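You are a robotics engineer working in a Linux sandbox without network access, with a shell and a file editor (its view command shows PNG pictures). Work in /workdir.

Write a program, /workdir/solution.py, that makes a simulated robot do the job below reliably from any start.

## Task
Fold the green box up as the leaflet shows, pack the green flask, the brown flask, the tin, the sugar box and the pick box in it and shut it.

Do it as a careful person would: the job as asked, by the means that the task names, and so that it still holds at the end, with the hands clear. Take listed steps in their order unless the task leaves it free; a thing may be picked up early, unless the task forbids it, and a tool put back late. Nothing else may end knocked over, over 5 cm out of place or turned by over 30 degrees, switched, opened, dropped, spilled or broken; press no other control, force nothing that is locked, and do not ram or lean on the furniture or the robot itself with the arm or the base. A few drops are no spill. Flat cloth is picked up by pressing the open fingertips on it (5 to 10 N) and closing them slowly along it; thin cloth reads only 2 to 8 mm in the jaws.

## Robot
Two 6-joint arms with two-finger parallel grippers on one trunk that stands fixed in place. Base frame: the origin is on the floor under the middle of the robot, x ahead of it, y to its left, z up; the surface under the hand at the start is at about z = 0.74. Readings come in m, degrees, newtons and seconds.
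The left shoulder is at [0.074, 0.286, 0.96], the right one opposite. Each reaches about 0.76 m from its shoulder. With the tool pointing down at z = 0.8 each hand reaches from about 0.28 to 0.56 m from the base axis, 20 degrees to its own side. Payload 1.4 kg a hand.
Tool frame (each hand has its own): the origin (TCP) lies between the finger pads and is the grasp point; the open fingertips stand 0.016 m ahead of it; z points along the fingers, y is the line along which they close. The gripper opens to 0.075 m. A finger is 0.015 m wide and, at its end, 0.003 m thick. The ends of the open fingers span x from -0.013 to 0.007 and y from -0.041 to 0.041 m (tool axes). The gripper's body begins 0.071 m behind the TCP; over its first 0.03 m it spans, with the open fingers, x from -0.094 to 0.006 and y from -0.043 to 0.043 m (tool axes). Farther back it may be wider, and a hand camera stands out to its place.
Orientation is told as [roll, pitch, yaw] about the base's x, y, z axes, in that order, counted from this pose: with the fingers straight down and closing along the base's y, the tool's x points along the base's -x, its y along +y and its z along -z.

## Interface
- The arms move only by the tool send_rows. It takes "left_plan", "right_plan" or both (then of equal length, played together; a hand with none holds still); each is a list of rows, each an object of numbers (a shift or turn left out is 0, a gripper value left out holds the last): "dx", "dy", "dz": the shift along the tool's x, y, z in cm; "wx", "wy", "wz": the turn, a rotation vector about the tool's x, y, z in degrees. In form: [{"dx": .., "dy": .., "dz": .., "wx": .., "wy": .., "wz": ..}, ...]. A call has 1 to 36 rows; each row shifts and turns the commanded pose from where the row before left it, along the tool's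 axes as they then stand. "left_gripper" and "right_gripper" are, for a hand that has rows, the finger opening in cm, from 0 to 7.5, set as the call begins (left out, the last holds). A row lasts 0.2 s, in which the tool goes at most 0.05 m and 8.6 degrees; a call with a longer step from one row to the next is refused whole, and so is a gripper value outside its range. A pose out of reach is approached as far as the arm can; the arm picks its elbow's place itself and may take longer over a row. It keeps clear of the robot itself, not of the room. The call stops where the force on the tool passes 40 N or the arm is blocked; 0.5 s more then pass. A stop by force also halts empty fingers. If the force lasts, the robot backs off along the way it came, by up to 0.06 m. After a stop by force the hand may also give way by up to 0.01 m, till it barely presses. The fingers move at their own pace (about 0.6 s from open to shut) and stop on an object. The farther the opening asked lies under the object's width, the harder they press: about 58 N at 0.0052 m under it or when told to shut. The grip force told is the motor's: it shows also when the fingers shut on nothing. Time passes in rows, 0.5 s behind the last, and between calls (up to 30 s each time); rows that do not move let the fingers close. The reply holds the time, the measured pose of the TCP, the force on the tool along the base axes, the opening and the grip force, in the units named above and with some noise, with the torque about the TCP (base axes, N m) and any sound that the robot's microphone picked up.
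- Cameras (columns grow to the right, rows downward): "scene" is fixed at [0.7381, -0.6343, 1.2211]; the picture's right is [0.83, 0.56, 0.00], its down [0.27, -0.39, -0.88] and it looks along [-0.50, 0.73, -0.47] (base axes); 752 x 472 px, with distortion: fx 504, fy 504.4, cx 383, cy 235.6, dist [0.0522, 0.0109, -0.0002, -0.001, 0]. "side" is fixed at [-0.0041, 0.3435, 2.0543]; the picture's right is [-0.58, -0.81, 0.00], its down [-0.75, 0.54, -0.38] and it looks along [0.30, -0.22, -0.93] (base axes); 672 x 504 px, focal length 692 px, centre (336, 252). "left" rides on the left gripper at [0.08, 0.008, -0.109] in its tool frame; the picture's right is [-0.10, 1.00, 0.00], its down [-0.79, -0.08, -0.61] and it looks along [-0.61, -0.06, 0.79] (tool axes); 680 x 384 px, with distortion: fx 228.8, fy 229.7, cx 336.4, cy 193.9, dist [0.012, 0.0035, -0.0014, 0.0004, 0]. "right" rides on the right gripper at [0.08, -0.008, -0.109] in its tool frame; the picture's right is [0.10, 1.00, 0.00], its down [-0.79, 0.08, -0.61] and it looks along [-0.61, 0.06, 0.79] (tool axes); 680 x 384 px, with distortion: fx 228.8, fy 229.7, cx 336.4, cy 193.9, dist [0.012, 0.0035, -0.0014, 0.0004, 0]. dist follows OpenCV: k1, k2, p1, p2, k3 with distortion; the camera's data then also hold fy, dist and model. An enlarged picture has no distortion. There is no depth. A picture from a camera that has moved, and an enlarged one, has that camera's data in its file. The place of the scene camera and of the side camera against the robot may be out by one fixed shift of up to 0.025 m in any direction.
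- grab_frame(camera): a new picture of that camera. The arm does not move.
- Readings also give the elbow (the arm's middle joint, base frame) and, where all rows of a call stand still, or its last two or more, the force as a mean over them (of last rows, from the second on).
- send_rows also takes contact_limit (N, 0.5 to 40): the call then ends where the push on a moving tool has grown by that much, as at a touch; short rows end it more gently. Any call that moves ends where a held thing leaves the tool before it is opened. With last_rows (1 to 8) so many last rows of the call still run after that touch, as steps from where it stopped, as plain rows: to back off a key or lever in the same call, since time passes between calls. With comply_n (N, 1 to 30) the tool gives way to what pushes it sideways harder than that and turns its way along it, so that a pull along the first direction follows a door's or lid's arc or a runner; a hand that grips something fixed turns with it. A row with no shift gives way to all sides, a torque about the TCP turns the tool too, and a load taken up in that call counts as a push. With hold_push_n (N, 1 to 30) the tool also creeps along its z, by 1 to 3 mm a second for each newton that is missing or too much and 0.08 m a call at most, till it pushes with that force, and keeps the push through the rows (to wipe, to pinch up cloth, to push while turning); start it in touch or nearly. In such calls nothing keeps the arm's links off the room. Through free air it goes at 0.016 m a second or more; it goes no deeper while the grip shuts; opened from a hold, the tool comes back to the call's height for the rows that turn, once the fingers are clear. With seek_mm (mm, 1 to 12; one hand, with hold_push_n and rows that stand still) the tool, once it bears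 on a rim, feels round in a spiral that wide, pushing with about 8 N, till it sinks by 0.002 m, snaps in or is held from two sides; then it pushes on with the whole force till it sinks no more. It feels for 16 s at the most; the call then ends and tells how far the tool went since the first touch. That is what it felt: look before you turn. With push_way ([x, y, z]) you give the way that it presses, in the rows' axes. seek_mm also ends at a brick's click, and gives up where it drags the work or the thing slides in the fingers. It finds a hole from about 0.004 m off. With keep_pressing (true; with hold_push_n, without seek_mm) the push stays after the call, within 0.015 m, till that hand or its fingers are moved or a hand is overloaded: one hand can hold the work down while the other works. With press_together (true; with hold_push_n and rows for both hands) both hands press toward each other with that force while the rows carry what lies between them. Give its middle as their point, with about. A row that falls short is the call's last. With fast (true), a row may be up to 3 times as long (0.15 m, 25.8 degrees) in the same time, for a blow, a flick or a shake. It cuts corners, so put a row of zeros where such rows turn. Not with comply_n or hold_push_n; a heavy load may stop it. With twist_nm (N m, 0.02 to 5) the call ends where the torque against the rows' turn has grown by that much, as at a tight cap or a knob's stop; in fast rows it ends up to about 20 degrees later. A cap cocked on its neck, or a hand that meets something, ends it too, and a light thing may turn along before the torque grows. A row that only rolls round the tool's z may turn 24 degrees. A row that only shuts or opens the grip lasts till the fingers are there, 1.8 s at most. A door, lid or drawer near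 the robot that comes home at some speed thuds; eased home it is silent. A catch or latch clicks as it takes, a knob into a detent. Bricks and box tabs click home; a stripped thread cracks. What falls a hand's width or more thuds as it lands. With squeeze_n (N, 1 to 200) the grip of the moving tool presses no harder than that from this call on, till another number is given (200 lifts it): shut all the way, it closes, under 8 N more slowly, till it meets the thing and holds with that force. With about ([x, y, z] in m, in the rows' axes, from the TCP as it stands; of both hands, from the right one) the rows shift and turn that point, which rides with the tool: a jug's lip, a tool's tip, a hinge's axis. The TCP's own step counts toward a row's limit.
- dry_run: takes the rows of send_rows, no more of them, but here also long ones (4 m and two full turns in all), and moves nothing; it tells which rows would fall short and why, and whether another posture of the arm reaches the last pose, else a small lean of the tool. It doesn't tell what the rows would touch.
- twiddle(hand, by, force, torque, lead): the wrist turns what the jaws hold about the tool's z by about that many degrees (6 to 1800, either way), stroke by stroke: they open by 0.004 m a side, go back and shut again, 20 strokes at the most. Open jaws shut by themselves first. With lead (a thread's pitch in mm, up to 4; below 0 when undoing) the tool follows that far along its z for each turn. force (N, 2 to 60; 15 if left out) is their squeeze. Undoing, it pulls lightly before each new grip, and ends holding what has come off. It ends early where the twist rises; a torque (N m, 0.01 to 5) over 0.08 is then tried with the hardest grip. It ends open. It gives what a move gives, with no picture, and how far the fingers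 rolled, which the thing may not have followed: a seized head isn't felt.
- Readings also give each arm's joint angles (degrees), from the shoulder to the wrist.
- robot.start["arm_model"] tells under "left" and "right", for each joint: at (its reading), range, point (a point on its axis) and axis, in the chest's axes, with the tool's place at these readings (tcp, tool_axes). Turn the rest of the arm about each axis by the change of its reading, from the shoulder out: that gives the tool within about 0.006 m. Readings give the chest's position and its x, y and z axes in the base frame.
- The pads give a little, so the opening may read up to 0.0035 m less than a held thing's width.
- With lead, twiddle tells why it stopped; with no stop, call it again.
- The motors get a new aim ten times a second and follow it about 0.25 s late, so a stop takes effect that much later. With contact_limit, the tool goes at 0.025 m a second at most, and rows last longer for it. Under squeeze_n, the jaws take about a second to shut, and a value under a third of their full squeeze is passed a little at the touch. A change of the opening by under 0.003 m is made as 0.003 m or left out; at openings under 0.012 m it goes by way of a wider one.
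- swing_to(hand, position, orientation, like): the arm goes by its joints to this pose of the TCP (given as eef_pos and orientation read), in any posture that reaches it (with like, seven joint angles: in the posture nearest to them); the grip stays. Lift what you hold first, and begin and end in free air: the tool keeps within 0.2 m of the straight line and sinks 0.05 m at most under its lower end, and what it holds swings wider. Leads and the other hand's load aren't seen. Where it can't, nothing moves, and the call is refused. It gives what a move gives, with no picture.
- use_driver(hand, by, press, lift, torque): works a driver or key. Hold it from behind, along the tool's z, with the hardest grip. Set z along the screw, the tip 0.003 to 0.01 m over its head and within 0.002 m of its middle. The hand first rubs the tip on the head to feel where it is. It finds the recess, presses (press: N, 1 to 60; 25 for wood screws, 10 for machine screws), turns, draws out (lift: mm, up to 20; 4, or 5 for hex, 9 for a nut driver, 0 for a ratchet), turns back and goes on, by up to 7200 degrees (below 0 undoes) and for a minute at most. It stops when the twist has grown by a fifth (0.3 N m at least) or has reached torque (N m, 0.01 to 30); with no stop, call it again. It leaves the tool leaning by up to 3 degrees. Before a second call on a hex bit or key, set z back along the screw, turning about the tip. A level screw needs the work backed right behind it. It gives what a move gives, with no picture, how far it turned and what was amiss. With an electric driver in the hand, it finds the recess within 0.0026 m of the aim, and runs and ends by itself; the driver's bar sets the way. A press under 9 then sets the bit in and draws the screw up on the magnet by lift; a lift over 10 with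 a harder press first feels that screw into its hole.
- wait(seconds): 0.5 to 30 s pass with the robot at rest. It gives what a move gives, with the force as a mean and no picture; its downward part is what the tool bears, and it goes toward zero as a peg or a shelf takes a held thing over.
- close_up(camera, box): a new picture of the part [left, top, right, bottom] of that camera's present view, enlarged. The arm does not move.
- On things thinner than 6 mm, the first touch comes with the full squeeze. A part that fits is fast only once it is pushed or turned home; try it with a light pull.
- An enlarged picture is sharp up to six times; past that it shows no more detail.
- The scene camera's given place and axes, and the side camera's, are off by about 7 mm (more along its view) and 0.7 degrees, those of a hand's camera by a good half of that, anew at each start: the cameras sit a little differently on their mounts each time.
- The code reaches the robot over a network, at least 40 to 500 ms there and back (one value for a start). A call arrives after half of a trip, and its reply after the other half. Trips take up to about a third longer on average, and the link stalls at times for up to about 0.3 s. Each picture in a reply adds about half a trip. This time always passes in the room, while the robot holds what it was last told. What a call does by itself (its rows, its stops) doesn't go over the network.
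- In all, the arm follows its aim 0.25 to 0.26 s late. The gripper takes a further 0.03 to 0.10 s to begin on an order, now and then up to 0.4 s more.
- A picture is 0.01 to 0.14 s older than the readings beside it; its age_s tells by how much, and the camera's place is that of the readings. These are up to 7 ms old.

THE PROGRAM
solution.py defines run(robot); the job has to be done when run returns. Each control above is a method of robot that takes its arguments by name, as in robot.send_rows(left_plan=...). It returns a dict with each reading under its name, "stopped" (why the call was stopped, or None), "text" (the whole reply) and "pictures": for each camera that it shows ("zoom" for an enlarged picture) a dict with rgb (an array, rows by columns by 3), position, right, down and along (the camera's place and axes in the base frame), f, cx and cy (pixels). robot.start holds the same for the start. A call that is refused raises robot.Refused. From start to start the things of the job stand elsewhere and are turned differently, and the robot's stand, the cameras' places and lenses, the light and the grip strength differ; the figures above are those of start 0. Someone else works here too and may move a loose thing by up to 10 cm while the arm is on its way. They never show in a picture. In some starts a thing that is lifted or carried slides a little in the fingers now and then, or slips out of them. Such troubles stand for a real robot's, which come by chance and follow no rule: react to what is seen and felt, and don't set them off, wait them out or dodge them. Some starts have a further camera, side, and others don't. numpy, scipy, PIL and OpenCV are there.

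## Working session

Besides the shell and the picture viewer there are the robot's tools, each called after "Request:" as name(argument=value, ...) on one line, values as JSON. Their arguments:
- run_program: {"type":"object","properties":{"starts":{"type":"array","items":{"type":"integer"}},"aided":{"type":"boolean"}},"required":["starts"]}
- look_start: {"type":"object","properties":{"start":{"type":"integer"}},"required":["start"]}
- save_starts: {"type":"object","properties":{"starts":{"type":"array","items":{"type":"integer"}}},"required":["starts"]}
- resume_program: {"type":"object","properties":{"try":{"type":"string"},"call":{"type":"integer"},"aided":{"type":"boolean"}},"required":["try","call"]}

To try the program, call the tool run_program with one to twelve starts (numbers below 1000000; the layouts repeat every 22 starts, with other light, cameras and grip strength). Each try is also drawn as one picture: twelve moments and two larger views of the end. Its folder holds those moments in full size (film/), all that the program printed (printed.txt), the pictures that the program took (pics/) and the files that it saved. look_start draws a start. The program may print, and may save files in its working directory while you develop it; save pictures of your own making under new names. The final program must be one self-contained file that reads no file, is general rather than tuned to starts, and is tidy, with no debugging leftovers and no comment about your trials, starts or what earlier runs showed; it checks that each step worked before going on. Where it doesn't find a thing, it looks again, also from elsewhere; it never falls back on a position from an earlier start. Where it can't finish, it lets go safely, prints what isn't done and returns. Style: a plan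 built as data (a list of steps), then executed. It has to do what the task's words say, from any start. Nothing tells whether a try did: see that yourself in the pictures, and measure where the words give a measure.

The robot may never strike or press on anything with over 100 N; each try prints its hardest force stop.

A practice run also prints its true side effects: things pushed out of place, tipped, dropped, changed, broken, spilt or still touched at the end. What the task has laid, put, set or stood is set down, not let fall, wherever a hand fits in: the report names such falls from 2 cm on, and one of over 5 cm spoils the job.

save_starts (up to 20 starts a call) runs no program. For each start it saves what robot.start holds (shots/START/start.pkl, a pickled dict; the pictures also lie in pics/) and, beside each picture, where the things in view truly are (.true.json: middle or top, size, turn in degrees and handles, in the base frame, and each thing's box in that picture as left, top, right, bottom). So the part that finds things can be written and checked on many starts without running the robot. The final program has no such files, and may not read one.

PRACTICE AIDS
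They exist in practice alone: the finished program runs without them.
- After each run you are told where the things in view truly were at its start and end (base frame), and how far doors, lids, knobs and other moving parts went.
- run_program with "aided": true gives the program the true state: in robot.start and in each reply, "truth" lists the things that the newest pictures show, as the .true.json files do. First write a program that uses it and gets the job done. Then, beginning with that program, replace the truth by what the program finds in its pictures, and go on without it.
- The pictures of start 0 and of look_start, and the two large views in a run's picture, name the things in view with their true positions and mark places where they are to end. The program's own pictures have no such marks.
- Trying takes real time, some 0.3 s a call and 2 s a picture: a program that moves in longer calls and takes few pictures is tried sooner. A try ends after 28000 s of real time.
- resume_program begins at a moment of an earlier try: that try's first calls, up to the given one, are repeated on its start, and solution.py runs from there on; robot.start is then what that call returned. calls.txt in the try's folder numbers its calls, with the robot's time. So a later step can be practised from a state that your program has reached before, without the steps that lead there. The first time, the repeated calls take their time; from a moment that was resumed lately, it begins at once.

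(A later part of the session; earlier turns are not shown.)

View /workdir/runs/069_start5/film.png

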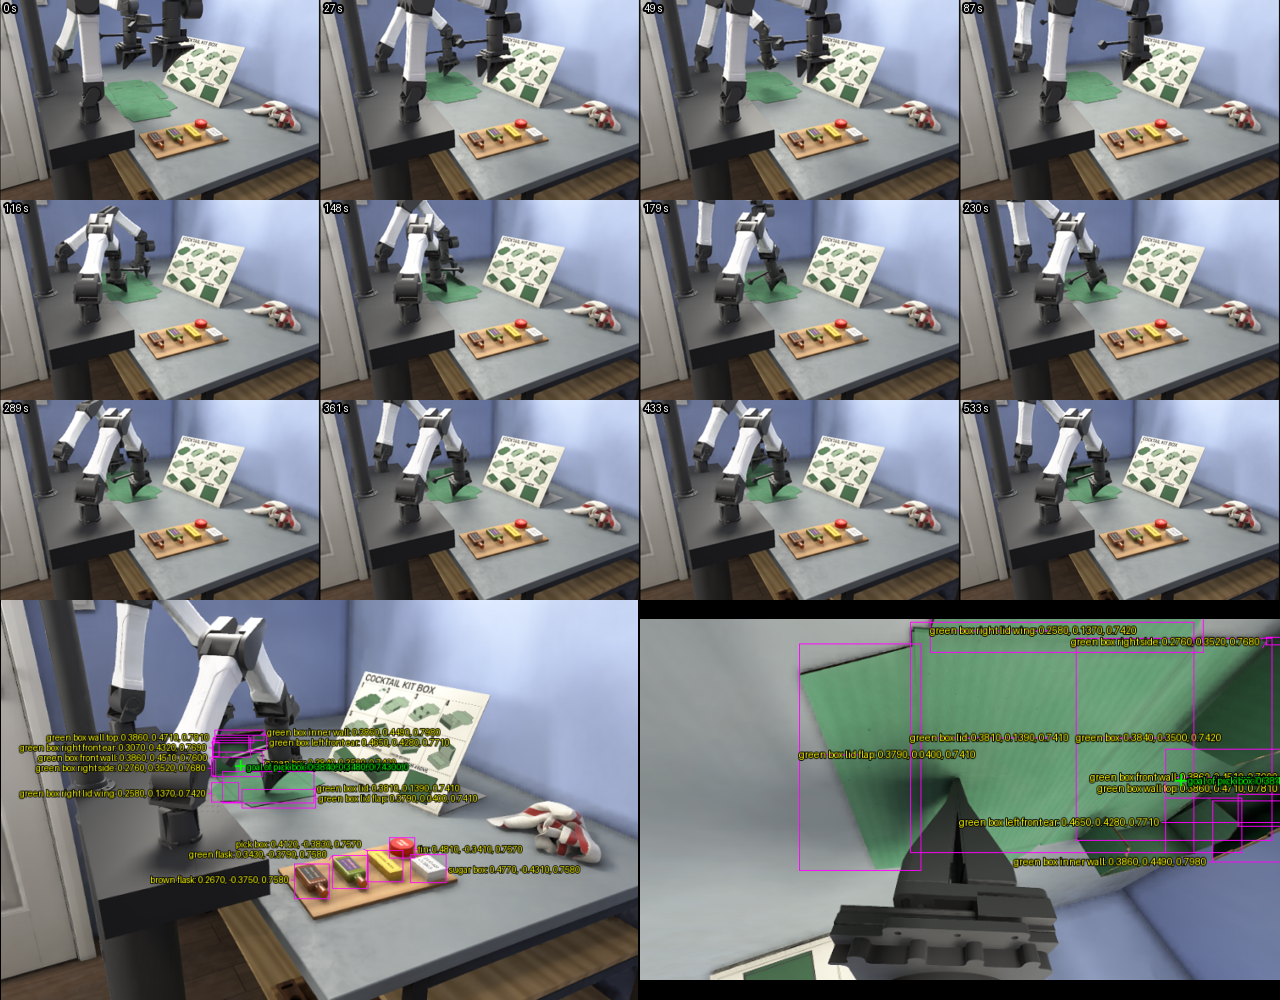

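```bash
cd /workdir && cat src/b_box.py; for s in 4 5 7 10; do echo "== $s"; awk '/STEP 3 /,/STEP 4 /' runs/067_start$s/trace.txt | grep -E "pinch|survey LOOK" | cut -c1-150; awk '/STEP 8 /,/STEP 9 /' runs/067_start$s/trace.txt | grep -E "pinch|sweep|dwell|survey LOOK" | cut -c1-150; done
```

```text
# ---------------------------------------------------------------- the box
# Its frame lies in the middle of the base: u runs away from the robot, v toward the front wall.

THICK = .0028
Panel = namedtuple("Panel", "parent at axis outline")


def make_panels():
    """The blank's panels, from their measures in mm: each with its crease and its outline."""
    def both(half):
        return half + [(-u, v) for u, v in half[::-1]]

    table = {
        "base": (None, (0, 0), (0, 0), both([(106.4, -81.6), (106.4, 81.8)])),
        "front": ("base", (0, 81.8), (1, 0), both([(107.8, 81.8), (107.8, 135)])),
        "top": ("front", (0, 135), (1, 0), both([(103.6, 135), (103.6, 142)])),
        "inner": ("top", (0, 142), (1, 0),
                  both([(103.3, 142), (100.3, 192.2), (77, 192.2), (74.5, 195.5), (44, 195.5), (41.5, 192.2)])),
        "back": ("base", (0, -81.6), (-1, 0), both([(106.4, -134.6), (106.4, -81.6)])),
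        "lid": ("back", (0, -134.6), (-1, 0), both([(102.4, -287.5), (102.4, -134.6)])),
        "flap": ("lid", (0, -287.5), (-1, 0), both([(85.3, -331.5), (98, -287.5)]))}
    wall = [(106.4, -78.3), (159.5, -78.3), (159.5, 78.3), (106.4, 78.3)]
    ear = [(110, 78.3), (157.5, 78.3), (157.5, 118), (147.5, 138), (110, 138)]
    wing = [(101.9, -280.7), (146.8, -262), (146.8, -189.5), (137.5, -171), (129, -158), (120, -148.8),
            (110.5, -142.8), (101.9, -140.8)]
    for side, s in (("far", 1), ("near", -1)):
        def mirrored(points, t=1):
            return [(s * u, t * v) for u, v in points][::s * t]
        table[side] = ("base", (s * 106.4, 0), (0, -s), mirrored(wall))
        table[side + " front ear"] = (side, (s * 133, 78.3), (1, 0), mirrored(ear))
        table[side + " back ear"] = (side, (s * 133, -78.3), (-1, 0), mirrored(ear, -1))
        table[side + " wing"] = ("lid", (s * 101.9, -211), (0, -s), mirrored(wing))
    return {name: Panel(parent, np.array([*at, 0]) / 1000, np.array([*axis, 0.]),
                        np.array([(u, v, 0) for u, v in outline]) / 1000)
            for name, (parent, at, axis, outline) in table.items()}


PANELS = make_panels()
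NAMES = list(PANELS)
FLAT = dict.fromkeys(NAMES[1:], 0.)


def frames(B, angles):
    """The pose of each panel of a box that stands at B."""
    F = {"base": B}
    for name in NAMES[1:]:
        panel = PANELS[name]
        F[name] = F[panel.parent] @ hinged(panel.axis, angles.get(name, 0), panel.at)
    return F


def hangs_on(name, other):
    return name is not None and (name == other or hangs_on(PANELS[name].parent, other))


def inside(outline, P):
    a, b = outline[:, None], np.roll(outline, -1, 0)[:, None]
    x, y = P[None, :, 0], P[None, :, 1]
    at = (b[..., 0] - a[..., 0]) * (y - a[..., 1]) / (b[..., 1] - a[..., 1] + 1e-12) + a[..., 0]
    return (((a[..., 1] > y) != (b[..., 1] > y)) & (x < at)).sum(0) % 2 == 1


def first_hit(F, eye, P):
    """Where the rays from eye through the points P first meet a panel, as a share of the way to P."""
    first = np.full(len(P), np.inf)
    for name, panel in PANELS.items():
        I = inv(F[name])
        e = apply(I, eye)
        d = apply(I, P) - e
        t = -e[2] / np.where(np.abs(d[:, 2]) < 1e-9, 1e-9, d[:, 2])
        first = np.where((t > 0) & (t < first) & inside(panel.outline, e + d * t[:, None]), t, first)
    return first


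class Marks:
    """Points along the panels' outlines and on their faces, to compare with a picture."""

    def __init__(self):
        edge, face = [], []
        for i, (name, panel) in enumerate(PANELS.items()):
            joined = [p.outline for n, p in PANELS.items() if n == panel.parent or p.parent == name]
            for a, b in zip(panel.outline, np.roll(panel.outline, -1, 0)):
                count, along = round(np.linalg.norm(b - a) / .006), unit(b - a)
                out = np.cross(along, UP)
                for s in (np.arange(count) + .5) / count if count > 1 else ():
                    p = a + (b - a) * s
                    edge.append((i, *p, *along, *out, not any(inside(o, p[None] + out * .005)[0] for o in joined)))
            low, high = panel.outline.min(0), panel.outline.max(0)
            grid = np.array([(u, v, 0) for u in np.arange(low[0] + .007, high[0] - .004, .013)
                             for v in np.arange(low[1] + .007, high[1] - .004, .013)]).reshape(-1, 3)
            face += [(i, *p) for p in grid[inside(panel.outline, grid)]]
        edge, face = np.array(edge), np.array(face)
        self.panel, self.cut = edge[:, 0].astype(int), edge[:, 10] > 0
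        self.front_ear = np.array(["front ear" in name for name in NAMES])[self.panel]
        self.point, self.along, self.out = edge[:, 1:4], edge[:, 4:7], edge[:, 7:10]
        self.face_panel, self.face = face[:, 0].astype(int), face[:, 1:]
        self.hangs = np.array([[hangs_on(name, other) for other in NAMES] for name in NAMES])

    def faces(self, F):
        T = np.array([F[name] for name in NAMES])[self.face_panel]
        return np.einsum("nij,nj->ni", T[:, :3, :3], self.face) + T[:, :3, 3]


MARKS = Marks()


class Crease:
    """A panel's crease as it lies in the room, at a place along it."""

    def __init__(self, F, name, along):
        panel = PANELS[name]
        parent, flat = F[panel.parent], np.cross(UP, panel.axis)
        self.length = ((panel.outline - panel.at) @ flat).max()
        self.at = apply(parent, np.where(panel.axis != 0, along, panel.at))
        self.flat, self.up, self.axis = (parent[:3, :3] @ d for d in (flat, UP, panel.axis))

    def out(self, angle):
        """The direction from the crease along the panel, folded by that angle."""
        return rot(self.axis, angle) @ self.flat

    def inward(self, angle):
        """The direction in which the panel folds on."""
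        return rot(self.axis, angle) @ self.up


== 4
111 survey LOOK n212 s0.93 c0.98 k2 top:1~2.7/-0 B 380 325 -11 box -3 -1 0  
119 survey LOOK n210 s0.93 c0.98 k1 B 389 349 -8 box -4 -1 0  
125 pinch L -23 189 -1 e 2 -2 1 F -0 -4 -5 w66/2 box -2 -2 -0   
126 pinch L -22 144 -0 e 3 -2 -0 F -1 -6 -18 w66/1 box -2 -2 -0   
127 pinch L -22 144 -0 e 3 -2 -0 F -1 -6 -18 w65/11 box -2 -2 -0   
128 pinch L -23 123 0 e 2 -3 -1 F -0 -7 -19 w64/9 box -2 -2 -0 top=4 inner=4  
129 pinch L -21 128 -3 e 4 2 -5 F -0 -10 -17 w52/10 box -2 -2 -0 top=29 inner=18  
130 pinch L -22 165 41 e 3 6 -1 F -0 -1 -1 w74/0 box -2 -2 -0 top=10 inner=3  
133 survey LOOK n186 s0.93 c0.97 k2 top:11~3.2/10 B 390 349 -8 box -5 -1 0  
185 sweep L -25 133 49 e 0 5 4 F 0 -4 -2 w75/0 box -1 -3 -0 front=7 top=67 inner=18  
186 sweep L -25 119 44 e 0 3 3 F 0 -5 -2 w75/0 box -1 -3 -0 front=4 top=90  
187 sweep L -25 104 35 e 0 -2 1 F -0 -3 -2 w75/0 box -1 -3 -0 top=116 inner=16  
188 sweep L -25 103 35 e 0 -2 0 F -0 -3 -2 w75/0 box -1 -3 -0   
189 sweep L -25 103 35 e 0 -3 0 F -0 -3 -1 w75/0 box -1 -3 -0 top=119 inner=14  
190 sweep L -21 118 89 e 4 4 4 F -1 -1 -0 w75/0 box -1 -3 -0 front=1 top=70 inner=6  
192 survey LOOK n203 s0.81 c0.95 k2 top:76~1.4/70 B 387 349 -7 box -0 -0 -0  
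== 5
107 pinch L -21 191 0 e 4 -0 2 F -0 -4 -4 w66/2 box -2 -1 0   
108 pinch L -23 144 -1 e 2 -1 -1 F -1 -6 -20 w66/2 box -2 -1 0   
109 pinch L -23 144 -1 e 2 -1 -1 F -1 -6 -20 w63/8 box -2 -1 0   
110 pinch L -23 124 -0 e 2 -2 -2 F -0 -7 -20 w61/12 box -2 -1 0 top=4 inner=4  
111 pinch L -21 127 -3 e 4 1 -5 F -0 -10 -16 w52/8 box -2 -2 0 top=18 inner=30  
112 pinch L -21 165 40 e 4 6 -2 F -0 -1 -1 w75/0 box -2 -2 0 top=4 inner=11  
115 survey LOOK n191 s0.93 c0.97 k2 top:14~3.3/4 B 382 345 -1 box 0 0 0  
166 sweep L -24 136 49 e 1 8 4 F 0 -4 -3 w75/2 box -1 -2 0 front=7 top=22 inner=64  
167 sweep L -24 118 44 e 1 1 3 F -0 -4 -6 w75/1 box -1 -2 0 inner=94  
168 sweep L -24 104 36 e 1 -2 1 F -0 -4 -6 w75/2 box -1 -2 0 inner=116  
169 sweep L -23 96 32 e 2 -10 -2 F -1 -2 -5 w75/1 box -1 -2 0 top=20 inner=126  
170 sweep L -21 80 27 e 4 -26 -7 F -1 0 -4 w74/0 box -1 -2 0 front=1 top=7 inner=75  
171 sweep L -18 116 88 e 7 2 3 F -1 0 -1 w74/0 box -1 -2 0 inner=71  
173 survey LOOK n239 s0.93 c0.95 k2 top:76~1.4/7 B 382 346 -1 box 0 -1 0  
== 7
132 survey LOOK n191 s0.87 c0.97 k1 B 442 348 3 box 2 1 0  
141 survey LOOK n190 s0.88 c0.97 k1 B 432 348 3 box 3 -0 0  
148 pinch L -24 193 2 e 1 2 3 F 0 -4 -5 w67/2 box 1 -1 0   
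149 pinch L -24 146 2 e 1 1 2 F -0 -6 -21 w67/1 box 1 -1 0   
150 pinch L -24 145 2 e 1 -0 2 F -0 -6 -20 w64/11 box 1 -1 0   
151 pinch L -24 125 3 e 1 -1 2 F -1 -7 -22 w63/8 box 1 -1 0 top=4 inner=4  
152 pinch L -23 129 -1 e 2 3 -2 F -0 -9 -19 w52/8 box 1 -1 0 top=22 inner=26  
153 pinch L -24 164 42 e 1 5 1 F -0 -1 -1 w74/0 box 1 -1 0 top=6 inner=8  
156 survey LOOK n174 s0.87 c0.97 k2 top:18~3.8/6 B 433 346 3 box 2 1 0  
218 sweep L -23 137 52 e 2 8 7 F -0 -4 -4 w75/0 box 0 -1 -0 front=7 top=52 inner=32  
219 sweep L -23 122 48 e 2 6 7 F -0 -4 -6 w75/0 box 0 -1 -0 front=5 top=73  
220 sweep L -24 101 36 e 1 -5 2 F -0 -4 -5 w75/0 box 0 -1 -0 top=109 inner=30  
221 sweep L -24 99 34 e 1 -6 -0 F -0 -3 -5 w75/0 box 0 -1 -0 top=114 inner=28  
222 sweep L -24 98 33 e 1 -8 -1 F -0 -3 -5 w75/0 box 0 -1 -0 top=117  
223 sweep L -18 116 92 e 7 2 7 F -1 0 -3 w75/0 box 0 -1 -0 front=0 top=69 inner=15  
225 survey LOOK n242 s0.94 c0.96 k2 top:82~1.3/69 B 427 349 2 box 1 1 -0  
== 10
109 pinch L -22 193 1 e 3 2 2 F -0 -4 -6 w66/2 box -1 -3 -1   
110 pinch L -23 146 -0 e 2 1 -0 F -1 -6 -20 w66/2 box -1 -3 -1   
111 pinch L -23 146 1 e 2 -0 1 F -1 -6 -20 w60/9 box -1 -3 -1   
112 pinch L -24 124 0 e 1 -2 -1 F -0 -7 -20 w60/8 box -1 -3 -1 top=4 inner=4  
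113 pinch L -24 127 -4 e 1 1 -5 F 0 -11 -16 w52/11 box -1 -3 -1 top=17 inner=30  
114 pinch L -21 165 43 e 4 6 2 F -1 -1 -3 w75/0 box -2 -3 -1 top=4 inner=10  
117 survey LOOK n186 s0.93 c0.98 k2 top:11~3.2/4 B 380 351 -2 box -4 -2 0  
173 sweep L -23 132 49 e 2 4 4 F 0 -4 -1 w75/0 box -2 -4 -1 front=7 top=22 inner=68  
174 sweep L -24 115 41 e 1 -1 0 F -0 -4 -2 w75/1 box -2 -4 -1 inner=99  
175 sweep L -24 108 35 e 1 2 1 F 0 -4 -2 w75/0 box -2 -4 -1 inner=113  
176 sweep L -24 108 35 e 1 2 0 F -0 -4 -1 w75/1 box -2 -4 -1   
177 sweep L -23 103 34 e 2 -3 -1 F -0 -3 -2 w75/0 box -2 -4 -1 top=20 inner=120  
178 sweep L -22 99 33 e 3 -7 -2 F -1 -3 -2 w75/0 box -2 -4 -1 front=5 inner=126  
179 sweep L -18 115 88 e 7 1 3 F -1 0 -2 w75/0 box -2 -4 -1 front=0 top=9 inner=74  
181 survey LOOK n238 s0.93 c0.97 k2 top:80~1.3/9 B 377 351 -2 box -2 -2 -0  
```

```bash
cd /workdir && cat src/e_hands.py src/f_bench.py dev/rig.py
```

```text
# ---------------------------------------------------------------- moving the hands

# A stretch of a hand's path: the pose at its end (None to stay), the force that the fingers are to exert
# there, the speed, whether the joints take the shortest way, the rows of rest after it, and where the force bears.
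Way = namedtuple("Way", "pose force speed free rest at", defaults=(None, np.zeros(3), .1, False, 0, TIP))


class Hands:
    """Moves the hands along true poses, making up for the friction and the give of the joints."""

    def __init__(self, robot):
        self.robot, self.reply, self.clicks, self.carried = robot, robot.start, 0, None
        self.arm = {h: Arm(h) for h in HANDS}
        self.sent, self.aim, self.lead, self.load = {}, {}, {}, {}
        for h in HANDS:
            self.resync(h)

    def resync(self, h):
        self.sent[h], self.aim[h] = read_pose(self.reply, h), self.joints(h)
        self.lead[h], self.load[h] = np.zeros(6), np.r_[0, 0, 0, TIP]

    def joints(self, h):
        return ik(h, read_pose(self.reply, h))[0]

    def now(self, h):
        return self.arm[h].true_pose(self.joints(h))

    def goal(self, h):
        return self.arm[h].true_pose(self.aim[h])

    def width(self, h):
        return self.reply[h + "_gripper_width"]

    def felt(self, h):
        """The force that the fingers exert, as the give of the joints tells it."""
        q = self.joints(h)
        T, points, axes = chain(h, q)
        trail, sag = friction(h, q, self.load[h])
        give = ik(h, self.sent[h])[0] - q - self.lead[h] * trail + sag
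        yielding = np.degrees(np.cross(axes, apply(T, self.load[h][3:]) - points) / STIFFNESS[:, None])
        return np.linalg.lstsq(yielding / trail[:, None], give / trail, rcond=None)[0]

    def command(self, h, q, load, rate=0):
        """The pose to ask for so that the joints come to q under that load."""
        trail, sag = friction(h, q, load)
        q = q + self.lead[h] * trail - sag + strain(h, q, load) + LATER * rate
        return fk(h, np.clip(q, LIMITS[:, 0] + .3, LIMITS[:, 1] - .3))

    def track(self, h, ways):
        """The joint angles and the load for each row along the ways."""
        rows, last = [(self.aim[h], self.load[h])], self.goal(h)
        for way in ways:
            to, (q0, load0) = last if way.pose is None else way.pose, rows[-1]
            if way.free:
                q1, margin = self.arm[h].joints_for(to)
                count = int(np.abs((q1 - q0) / [4, 4, 5, 6, 6, 8]).max()) + 1
                part = [(q, margin) for q in np.linspace(q0, q1, count + 1)[1:]]
            else:
                distance, angle = apart(last, to)
                count = int(max(distance / way.speed, angle / 35, np.linalg.norm(way.force - load0[:3]) / 35) / .2) + 1
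                part = [self.arm[h].joints_for(blend(last, to, (k + 1) / count)) for k in range(count)]
            if min(margin for _, margin in part) < -4:
                raise Trouble(f"the {h} hand does not reach so far")
            rows += [(q, load0 + (np.r_[way.force, way.at] - load0) * (k + 1) / count) for k, (q, _) in enumerate(part)]
            rows += rows[-1:] * way.rest
            last = to
        return rows[1:]

    def go(self, ways, widths=None, **options):
        """Moves each hand along its list of ways, both at once, and sets the given openings."""
        tracks = {h: self.track(h, ways[h]) for h in ways}
        count = max(map(len, tracks.values()))
        poses = {h: [] for h in tracks}
        for h, rows in tracks.items():
            rows = rows + rows[-1:] * (count + 1 - len(rows))
            for (q, load), (after, _) in zip(rows, rows[1:]):
                self.lead[h] = np.clip(self.lead[h] + 6 * (q - self.aim[h]), -1, 1)
                self.aim[h], self.load[h] = q, load
                poses[h].append(self.command(h, q, load, (after - q) / .2))
        options.update({h + "_gripper": float(np.clip(w * 100, 0, 7.5)) for h, w in (widths or {}).items()})
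        self.send(poses, options)

    def send(self, poses, options):
        rows, last = [], self.sent
        for row in zip(*poses.values()):
            row = dict(zip(poses, row))
            count = int(max(max(np.divide(apart(last[h], row[h]), (.048, 8.4))) for h in row)) + 1
            rows += [{h: blend(last[h], row[h], (k + 1) / count) for h in row} for k in range(count)]
            last = row
        for first in range(0, len(rows), 36):
            part = rows[first:first + 36]
            steps = {h: [inv(a[h]) @ b[h] for a, b in zip([self.sent] + part, part)] for h in poses}
            reply = self.robot.send_rows(**options, **{h + "_plan": [
                dict(zip(("dx", "dy", "dz", "wx", "wy", "wz"), map(float, [*D[:3, 3] * 100, *rotvec(D[:3, :3])])))
                for D in steps[h]] for h in steps})
            self.sent = {**self.sent, **part[-1]}
            self.take(reply)
            stop = self.reply["stopped"]
            if stop and "left the tool" in stop and not self.carried:
                done = first + int(re.search(r"row (\d+)", stop).group(1)) - 1
                rest = {h: [row.get(h, self.sent[h]) for row in rows[done:]] for h in HANDS}
                self.sent = {h: read_pose(self.reply, h) for h in HANDS}
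                return self.send({h: [blend(self.sent[h], rest[h][0], t) for t in (.3, .6)] + rest[h] for h in HANDS}, options)
            why = stop or next((line for line in self.reply["text"].splitlines() if "out of reach" in line), None)
            if why:
                for h in HANDS if stop else poses:
                    self.resync(h)
                raise Trouble(why)

    def take(self, reply):
        self.reply = reply
        self.clicks += str(reply.get("heard")).count("click")

    def anchor(self, h):
        """Sets the robot's own aim, which a stop may have shifted, to the pose last sent."""
        T = self.sent[h]
        orientation = Rotation.from_matrix(T[:3, :3] @ DOWN).as_euler("xyz", degrees=True)
        self.take(self.robot.swing_to(hand=h, position=T[:3, 3].tolist(), orientation=orientation.tolist(),
                                      like=list(self.reply[h + "_joint angles"])))

    def dwell(self, seconds):
        self.take(self.robot.wait(seconds=seconds))

    def settle(self, h):
        """Works off what the friction has left of the way."""
        if apart(self.now(h), self.goal(h))[0] > .03:
            self.resync(h)
            self.anchor(h)
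            raise Trouble(f"the {h} hand is held up")
        for _ in range(2):
            if apart(self.now(h), self.goal(h))[0] > .0025:
                short = self.aim[h] - self.joints(h)
                more = self.lead[h] + short / friction(h, self.aim[h], self.load[h])[0]
                turned = np.where(short * self.lead[h] > 0, more, np.sign(short) * .75)
                self.lead[h] = np.where(np.abs(short) < .1, self.lead[h], turned)
                self.send({h: [self.command(h, self.aim[h], self.load[h])] * 2}, {})

    def eased(self, h, T):
        """T, leaning about the fingertips toward the shoulder as far as the arm needs."""
        tip = apply(T, TIP)
        for lean in range(0, 60, 2):
            leaning = tip_pose(rot(np.cross(tip - foot(h), UP), lean) @ T[:3, :3], tip)
            q = self.arm[h].joints_for(leaning)[0]
            if q[2] > 38 and q[3] < 84:
                break
        return leaning

    def over(self, h, T, height):
        """The ways up from where the hand is, across at that height over the table, and down to T."""
        def high(T):
            return self.eased(h, shifted(T, UP * max(0, TABLE + height - apply(T, TIP)[2])))
        return [Way(), Way(high(self.goal(h))), Way(high(T), free=True), Way(T, speed=.08)]


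# ---------------------------------------------------------------- finding and shifting the box

FLOOR = TABLE + THICK / 2
PARKING = {"left": tip_pose(attitude(200), (.3, .47, .94)), "right": tip_pose(attitude(180), (.33, -.3, .95))}
VIEWS = {"whole": tip_pose(attitude(180), (-.07, -.03, .21)), "walls": tip_pose(attitude(90), (0, .03, .21)),
         "wings": tip_pose(attitude(90, 0, 10), (0, -.1, .2)), "flap": tip_pose(attitude(90, 0, 15), (0, -.2, .2))}
# Views to calibrate from: the fingertips' place in the box's frame, and the hand's spin, sideways lean and outward tilt.
FIRST_LESSONS = {"left": [(-.06, .05, .12, 0, 0, 15), (0, -.05, .1, 60, 0, 10)]}
LESSONS = {"left": [(-.06, .05, .12, 0, 0, 15), (.1, -.02, .1, 85, 0, 10), (-.1, -.05, .1, 85, 0, 10),
                    (0, -.1, .1, -75, 20, 10), (.1, -.2, .1, 0, -25, 35), (0, .03, .2, -90, 0, 0)],
           "right": [(-.08, -.3, .14, 0, 0, 25), (-.03, -.25, .1, 70, 0, 30), (0, -.2, .1, -70, 15, 35),
                     (0, -.15, .1, 0, -20, 45)]}
FRONT_GRIP = tip_pose(attitude(180, -15), (0, .0783, .026))
BODY = .234       # the least x that a hand may be sent to


class Bench(Hands):
    """Knows where the box stands and how it is folded, and shifts it to where the hands reach it well."""

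    def __init__(self, robot):
        super().__init__(robot)
        self.B, self.angles, self.locked = None, dict(FLAT), False
        self.room, self.body, self.braced, self.packed = None, BODY, {}, {}

    def sight(self, camera, goods_hide=False):
        picture = self.robot.grab_frame(camera=camera)["pictures"][camera]
        C = self.now(camera) @ self.arm[camera].mount() if camera in HANDS else camera_pose(picture)
        hiding = [apply(self.now(h), piece) for h in HANDS for piece in hand_hulls(self.width(h))]
        hiding += [apply(self.B @ X, GOODS[name].hull) for name, X in self.packed.items() if goods_hide]
        if self.carried:
            h, name, X = self.carried
            hiding.append(apply(self.now(h) @ X, GOODS[name].hull))
        return Sight(picture, C, hiding)

    def clearance(self):
        """The height at which a hand passes over the box."""
        F = frames(np.eye(4), self.angles)
        return .03 + max(.02, *(apply(F[name], panel.outline)[:, 2].max() for name, panel in PANELS.items()))

    def placed(self, ways):
        return [way._replace(pose=None if way.pose is None else self.B @ way.pose, force=self.B[:3, :3] @ way.force)
                for way in ways]

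    def work(self, h, *ways, width=None, **options):
        """Moves a hand along ways that are given in the box's frame."""
        self.go({h: self.placed(ways)}, None if width is None else {h: width}, **options)

    def travel(self, h, T, width=None, height=None):
        """Brings a hand over the box to a pose; the opening changes only once the fingers are clear."""
        self.braced.pop(h, None)
        height = height or self.clearance()
        ways = self.over(h, T, height)
        if width is None:
            return self.go({h: ways})
        if abs(width - self.width(h)) > .003 and apply(self.goal(h), TIP)[2] < TABLE + height - .02:
            self.go({h: ways[:2]})
            ways = ways[2:]
        self.go({h: ways}, {h: width}, squeeze_n=200)

    def park(self, h):
        if apart(self.goal(h), PARKING[h])[0] > .02:
            self.travel(h, self.eased(h, PARKING[h]), height=self.B is None and .1)

    def look(self, h, changed=(), search=False):
        """Takes the box's place and the changed folds from a hand's picture; tells whether it shows the box so."""
        sight = self.sight(h, goods_hide=True)
        spread = {name: 15 if name in changed else 3 if abs(angle) > 5 else 1 for name, angle in self.angles.items()}

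        def fitted(place):
            fit = sight.fit(sight.C, place, self.angles, spread)
            if not changed:
                return fit
            folds = sight.refold(fit.camera, fit.place, fit.angles, changed)
            return max(fit, sight.fit(sight.C, fit.place, folds, spread, (5, 3, 3)), key=lambda f: f.merit)

        fit = fitted(self.B)
        if search and fit.share < .7:
            fit = max(fit, *map(fitted, sight.search(self.B, self.angles)[:4]), key=lambda f: f.merit)
        if fit.sound:
            self.B = fit.place
            self.angles.update({name: fit.angles[name] for name in changed if fit.doubt[name] < 6 and -9 < fit.angles[name] < 112})
        return fit.sound

    def survey(self, view="whole", *changed):
        """Looks the box over with the left hand, from elsewhere too if need be."""
        for view in (view, "walls" if view == "whole" else "whole"):
            self.travel("left", self.eased("left", self.B @ VIEWS[view]), 0)
            if self.look("left", changed, search=True):
                return
        raise Trouble("the box is not to be seen")

    def approach(self, h, T, width=None, height=None):
        """Brings a hand to a pose in the box's frame, and sees from there that the box has not been moved."""
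        before = self.B
        self.travel(h, self.B @ T, width, height)
        if not self.look(h) or apart(before, self.B)[0] > .02:
            self.park(h)
            self.survey()
            if apart(before, self.B)[0] > .02:
                raise Trouble("the box has been moved")
            self.park("left")
            self.travel(h, self.B @ T, width)
        self.work(h, Way(T, speed=.03))
        self.settle(h)

    def brace(self, h, at, lean):
        """Holds the card down on the table with shut fingers."""
        if self.braced.get(h) != (at, lean):
            T = self.eased(h, self.B @ tip_pose(attitude(*lean), (*at, THICK / 2)))
            self.travel(h, shifted(T, .012 * UP), 0)
            self.go({h: [Way(T, speed=.03), Way(force=-20 * UP, rest=1)]})
            self.braced[h] = at, lean

    def find_flat(self):
        """Finds the flat blank roughly, with whichever camera shows it."""
        for camera in ("scene", "left", "side", "right"):
            if camera in self.robot.start["pictures"]:
                sight = self.sight(camera)
                seen_from = find_blank(sight)
                if seen_from is not None:
                    B = sight.C @ inv(seen_from)
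                    return planar(B[0, 3], B[1, 3], FLOOR, yaw_of(B))
        raise Trouble("the blank is not to be seen")

    def learn(self, h, T):
        self.travel(h, self.eased(h, T), 0, .09)
        sight = self.sight(h)
        seen_from = find_blank(sight, self.B)
        if seen_from is None and not self.arm[h].seen:
            seen_from = find_blank(sight)
        if seen_from is not None:
            if h == "left" and not self.arm[h].seen:
                self.B = shifted(self.B, (sight.C - self.B @ seen_from)[:3, 3] * [1, 1, 0])
            self.arm[h].learn(self.joints(h), self.B @ seen_from)

    def calibrate(self, lessons):
        """Learns where the hands truly are from their views of the flat blank."""
        self.arm["left"].seen = []
        self.learn("left", self.B @ VIEWS["whole"])
        for h, views in lessons.items():
            for *place, spin, lean, tilt in views:
                tip = apply(self.B, place)
                out = unit((tip - foot(h)) * [1, 1, 0])
                self.learn(h, tip_pose(rot(np.cross(out, UP), tilt) @ rot(out, lean) @ rot(UP, spin) @ tool(-UP, -out), tip))
            if len(self.arm[h].seen) < min(len(views), 4):
                raise Trouble(f"the {h} hand's camera does not show the blank")
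            if "right" in lessons:
                self.park(h)
        before = self.B
        self.survey()
        if apart(before, self.B)[0] > .006:
            raise Trouble("the blank has been moved")

    def set_up(self):
        """Finds the blank, draws it in front of the left arm and calibrates both arms on it."""
        self.arm = {h: Arm(h) for h in HANDS}
        self.B = self.find_flat()
        self.calibrate(FIRST_LESSONS)
        if self.room is None:
            near = min(apply(self.B, panel.outline)[:, 0].min() for panel in PANELS.values())
            self.room = near, self.B[0, 3] + .215
        self.station("far")
        self.calibrate(LESSONS)

    def station(self, side, y=.35, yaw=0):
        """Shifts the box so that the left hand can work on its far side, its near side or its middle."""
        arm, (table_edge, leaflet) = self.arm["left"], self.room
        far = min(foot("left")[0] + arm.x[6] / 1000 + .513, leaflet) - .16
        q = arm.joints_for(tip_pose(rot((0, 1, 0), -4) @ attitude(270), (.28, y, TABLE)))[0]
        sent = self.command("left", q, np.r_[5, 0, -20, TIP])[0, 3]
        near, least = max(.28 + self.body - sent + .128, table_edge + .16), max(.37, table_edge + .1)
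        low, high = {"far": (min(least, far - .03), far), "near": (near, max(near + .03, .45)),
                     "middle": (min(least, far - .01), far + .02)}[side]
        for _ in range(6):
            askew = abs((yaw_of(self.B) - yaw + 180) % 360 - 180) > (3 if self.locked else 14)
            if low <= self.B[0, 3] <= high and abs(self.B[1, 3] - y) < .018 and not askew:
                return
            self.park("right")
            to = planar(np.clip(self.B[0, 3], low + .015, high - .015), y, FLOOR, yaw)
            (self.slide if self.locked else self.drag)(to)
            self.survey()
        raise Trouble("the box does not come to its place")

    def drag(self, to):
        """Draws the blank over the table with the fingertips pressed on its base."""
        T, down = tip_pose(attitude(180), (0, 0, THICK / 2)), -20 * UP
        self.approach("left", shifted(T, .02 * UP), .075)
        pull = down + 10 * unit((to - self.B)[:3, 3])
        self.work("left", Way(T, speed=.03), Way(force=down, rest=1))
        self.go({"left": [Way(force=pull), Way(to @ T, pull, .06, rest=1), Way(force=down), Way(),
                          Way(shifted(to @ T, .03 * UP))]})
        self.B = blend(self.B, to, .9)

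    def grip_front(self):
        self.approach("left", shifted(FRONT_GRIP, .045 * UP), .035)
        self.work("left", Way(FRONT_GRIP, speed=.05))
        self.work("left", Way(rest=5), width=0, squeeze_n=30)
        if not .004 < self.width("left") < .016:
            raise Trouble("the front wall is not between the fingers")

    def carry_front(self, to):
        shares = np.linspace(0, 1, int(apart(self.B, to)[1] / 15) + 2)[1:]
        self.go({"left": [Way(blend(self.B, to, t) @ FRONT_GRIP, -2 * UP, .06) for t in shares] + [Way(force=-2 * UP)]})
        self.B = to

    def release_front(self):
        self.work("left", Way(rest=2), Way(shifted(FRONT_GRIP, .06 * UP)), width=.035, squeeze_n=200)

    def slide(self, to):
        """Slides the folded tray over the table by its front wall."""
        self.grip_front()
        self.carry_front(to)
        self.release_front()




# ======== dev rig
import pickle, sys, time, traceback, os
def true_name(n): return n[10:].replace("left", "far").replace("right", "near").replace("lid wing", "wing").replace("lid flap", "flap").replace(" side", "").replace("wall top", "top").replace(" wall", "")
def short(n): return "".join(w[0] for w in n.split()).upper() if " " in n else n
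class Proxy:
    def __init__(s, robot): s.r, s.n, s.start, s.Refused, s.truth = robot, 0, robot.start, robot.Refused, robot.start.get("truth", [])
    def __getattr__(s, name):
        def call(**a):
            s.n += 1; r = getattr(s.r, name)(**a); s.truth = r.get("truth", []); return r
        return call
CRUTCH = True
_find = find_good
def find_good(sight, *a): X, sight.score = _find(sight, *a); return X, sight.score
class Rig(Job):
    off = None
    def __init__(s, robot):
        super().__init__(Proxy(robot)); s.told = {}; s.shots = []; s.out = open("trace.txt", "w"); s.tB = None; s.tA = {}; s.tG = {}
    def say(s, *a):
        st = [f for f in traceback.extract_stack() if f.name not in ("say", "send", "take", "go", "work", "travel", "call", "look", "sight", "dwell", "<genexpr>", "<lambda>", "note")]
        print(s.robot.n, st[-1].name, *a, file=s.out, flush=True)
    def truth(s):
        for t in s.robot.truth:
            if t["name"] == "green box": s.tB = planar(*t["centre"][:2], FLOOR, t["yaw"] + 180); s.tilt = t["tilt"]
            elif "now" in t and t["name"].startswith("green box"): s.tA[true_name(t["name"])] = t["now"]
            elif t["name"] in GOODS: s.tG[t["name"]] = t
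        new = {k: round(v) for k, v in s.tA.items() if abs(v - s.told.get(k, 0)) > 1.6}; s.told.update(new); box = ""
        if s.off is not None and s.tB is not None:
            D = inv(s.B) @ s.off @ s.tB; box = "box %.0f %.0f %.0f%s" % (*D[:2, 3] * 1000, yaw_of(D), " t%d" % s.tilt if s.tilt > 1 else "")
        return box + " " + " ".join("%s=%d" % (short(k), v) for k, v in new.items())
    def send(s, poses, options): s.moved = list(poses); return super().send(poses, options)
    def take(s, reply):
        super().take(reply); h = s.moved[0]; I = inv(s.B) if s.B is not None else np.eye(4); at = s.load[h][3:]; p = apply(I @ s.now(h), at); r = lambda v: " ".join("%.0f" % x for x in v)
        s.say(h[0].upper(), r(p * 1000), "e", r((p - apply(I @ s.goal(h), at)) * 1000), "F", r(I[:3, :3] @ s.felt(h)) if not reply["stopped"] else "-", "w%.0f/%.0f" % (s.width(h) * 1000, reply[h + "_gripper_force"]), s.truth(), reply.get("heard") or "", reply["stopped"] or "")
    def spot(s, camera, name, near, span):
        X = super().spot(camera, name, near, span); t = s.tG.get(name); s.shots[-1].update(good=name, near=near, span=span); e = ""
        if X is not None and t and s.off is not None: D = inv(X) @ s.off @ planar(*t["centre"], t["yaw"]); e = "err %.0f %.0f z%.0f yaw %.0f" % (*D[:2, 3] * 1000, (D[2, 3] - GOODS[name].height / 2) * 1000, yaw_of(D))
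        if CRUTCH and t and s.off is not None:
            Y = s.off @ planar(*t["centre"], t["yaw"]); Y[2, 3] = t["centre"][2] - GOODS[name].height / 2; g = GOODS[name]; turn = 360 if g.label else 1 if g.length == g.width else 180
            if np.abs(Y[:2, 3] - near[:2]).max() > span + .01: Y = None
            if (X is None) != (Y is None) or X is not None and (apart(X, Y)[0] > .03 or abs((yaw_of(inv(X) @ Y) + turn / 2) % turn - turn / 2) > 20): X = Y; e += " CRUTCH"
        s.say("SPOT", camera, name, "%.2f" % s.last_sight.score, e, "" if X is None else np.round(X[:2, 3], 3)); return X
    def sight(s, camera, goods_hide=False):
        si = super().sight(camera, goods_hide); s.truth_text = s.truth(); s.last_sight = si
        s.shots.append(dict(n=s.robot.n, camera=camera, picture={k: v for k, v in si.picture.items() if k != "rgb"}, C=si.C, hands=[(s.now(h), s.width(h)) for h in HANDS], packed=dict(s.packed), carried=s.carried, B=s.B, angles=dict(s.angles), tB=None if s.off is None or s.tB is None else s.off @ s.tB, tA=dict(s.tA), tG=dict(s.tG), off=s.off, by=[f.name for f in traceback.extract_stack()[-5:-1]]))
        fit = si.fit; si.fits = []
        def logged(*a, **k): si.fits.append(fit(*a, **k)); return si.fits[-1]
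        si.fit = logged; return si
    def look(s, h, changed=(), search=False):
        ok = super().look(h, changed, search); fits = s.last_sight.fits; f = next((f for f in fits if f.place is s.B), max(fits, key=lambda f: f.merit)); s.shots[-1].update(changed=changed, search=search)
        s.say("LOOK" if ok else "BADLOOK", "n%d s%.2f c%.2f k%d" % (f.count, f.share, f.cover, len(fits)), *["%s:%.0f~%.1f/%.0f" % (short(n), f.angles[n], f.doubt[n], s.tA.get(n, -99)) for n in changed], "B %.0f %.0f %.0f" % (*s.B[:2, 3] * 1000, yaw_of(s.B)), s.truth(), s.truth_text.split(" ", 4)[-1] if s.off is not None else "")
        return ok
    def learn(s, h, T):
        n = len(s.arm[h].seen); super().learn(h, T); A = s.arm[h]
        s.say("LEARN", h, "fail" if len(A.seen) == n else "%.1fmm %.1fdeg" % tuple(np.multiply(apart(s.last_sight.C, A.seen[-1][2]), (1000, 1))))
    def mark(s, name):
        d = {k: v for k, v in s.__dict__.items() if k not in ("robot", "reply", "shots", "out", "last_sight")}; d["arm"] = {h: a.__dict__ for h, a in s.arm.items()}; d["calls"] = s.robot.n; d["reply"] = {k: v for k, v in s.reply.items() if k != "pictures"}
        pickle.dump(d, open("ck_%s.pkl" % name, "wb")); s.say("CK", name)
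    def restore(s, path):
        d = pickle.load(open(path, "rb"))
        for h, a in d.pop("arm").items(): s.arm[h].__dict__.update(a)
        s.robot.n = d.pop("calls"); s.__dict__.update(d); s.robot.start = {**s.robot.start, "pictures": dict.fromkeys(("scene", "left", "right"))}
def run(robot):
    g = Rig(robot); t0 = time.time(); notes = []
    global TRIES; TRIES = 2
    try:
        if RESUME: g.restore("/workdir/runs/" + RESUME)
        for i, step in list(enumerate(PLAN))[FIRST:LAST]:
            g.say("STEP", i, step.what); ok = g.carry_out(step)
            if i == 0 and g.tB is not None: g.off = g.B @ inv(g.tB); g.say("ARMS", *[np.round(a.x[:9], 1) for a in g.arm.values()], np.round(g.room, 3))
            notes += ["%s=%.0f" % (short(n), g.tA.get(n, -99)) for n in step.least]
            if not ok: print("GAVE UP at", i); break
            g.mark(i + 1)
        if LAST is None or LAST >= len(PLAN): g.back_off()
    except Exception as e: print("CRASH", repr(e), [(t.name, t.lineno) for t in traceback.extract_tb(e.__traceback__)][-4:])
    print(*notes, "calls", g.robot.n, "sim %.0f real %.0f" % (g.reply["time_s"], time.time() - t0)); pickle.dump(g.shots, open("shots.pkl", "wb"))
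```

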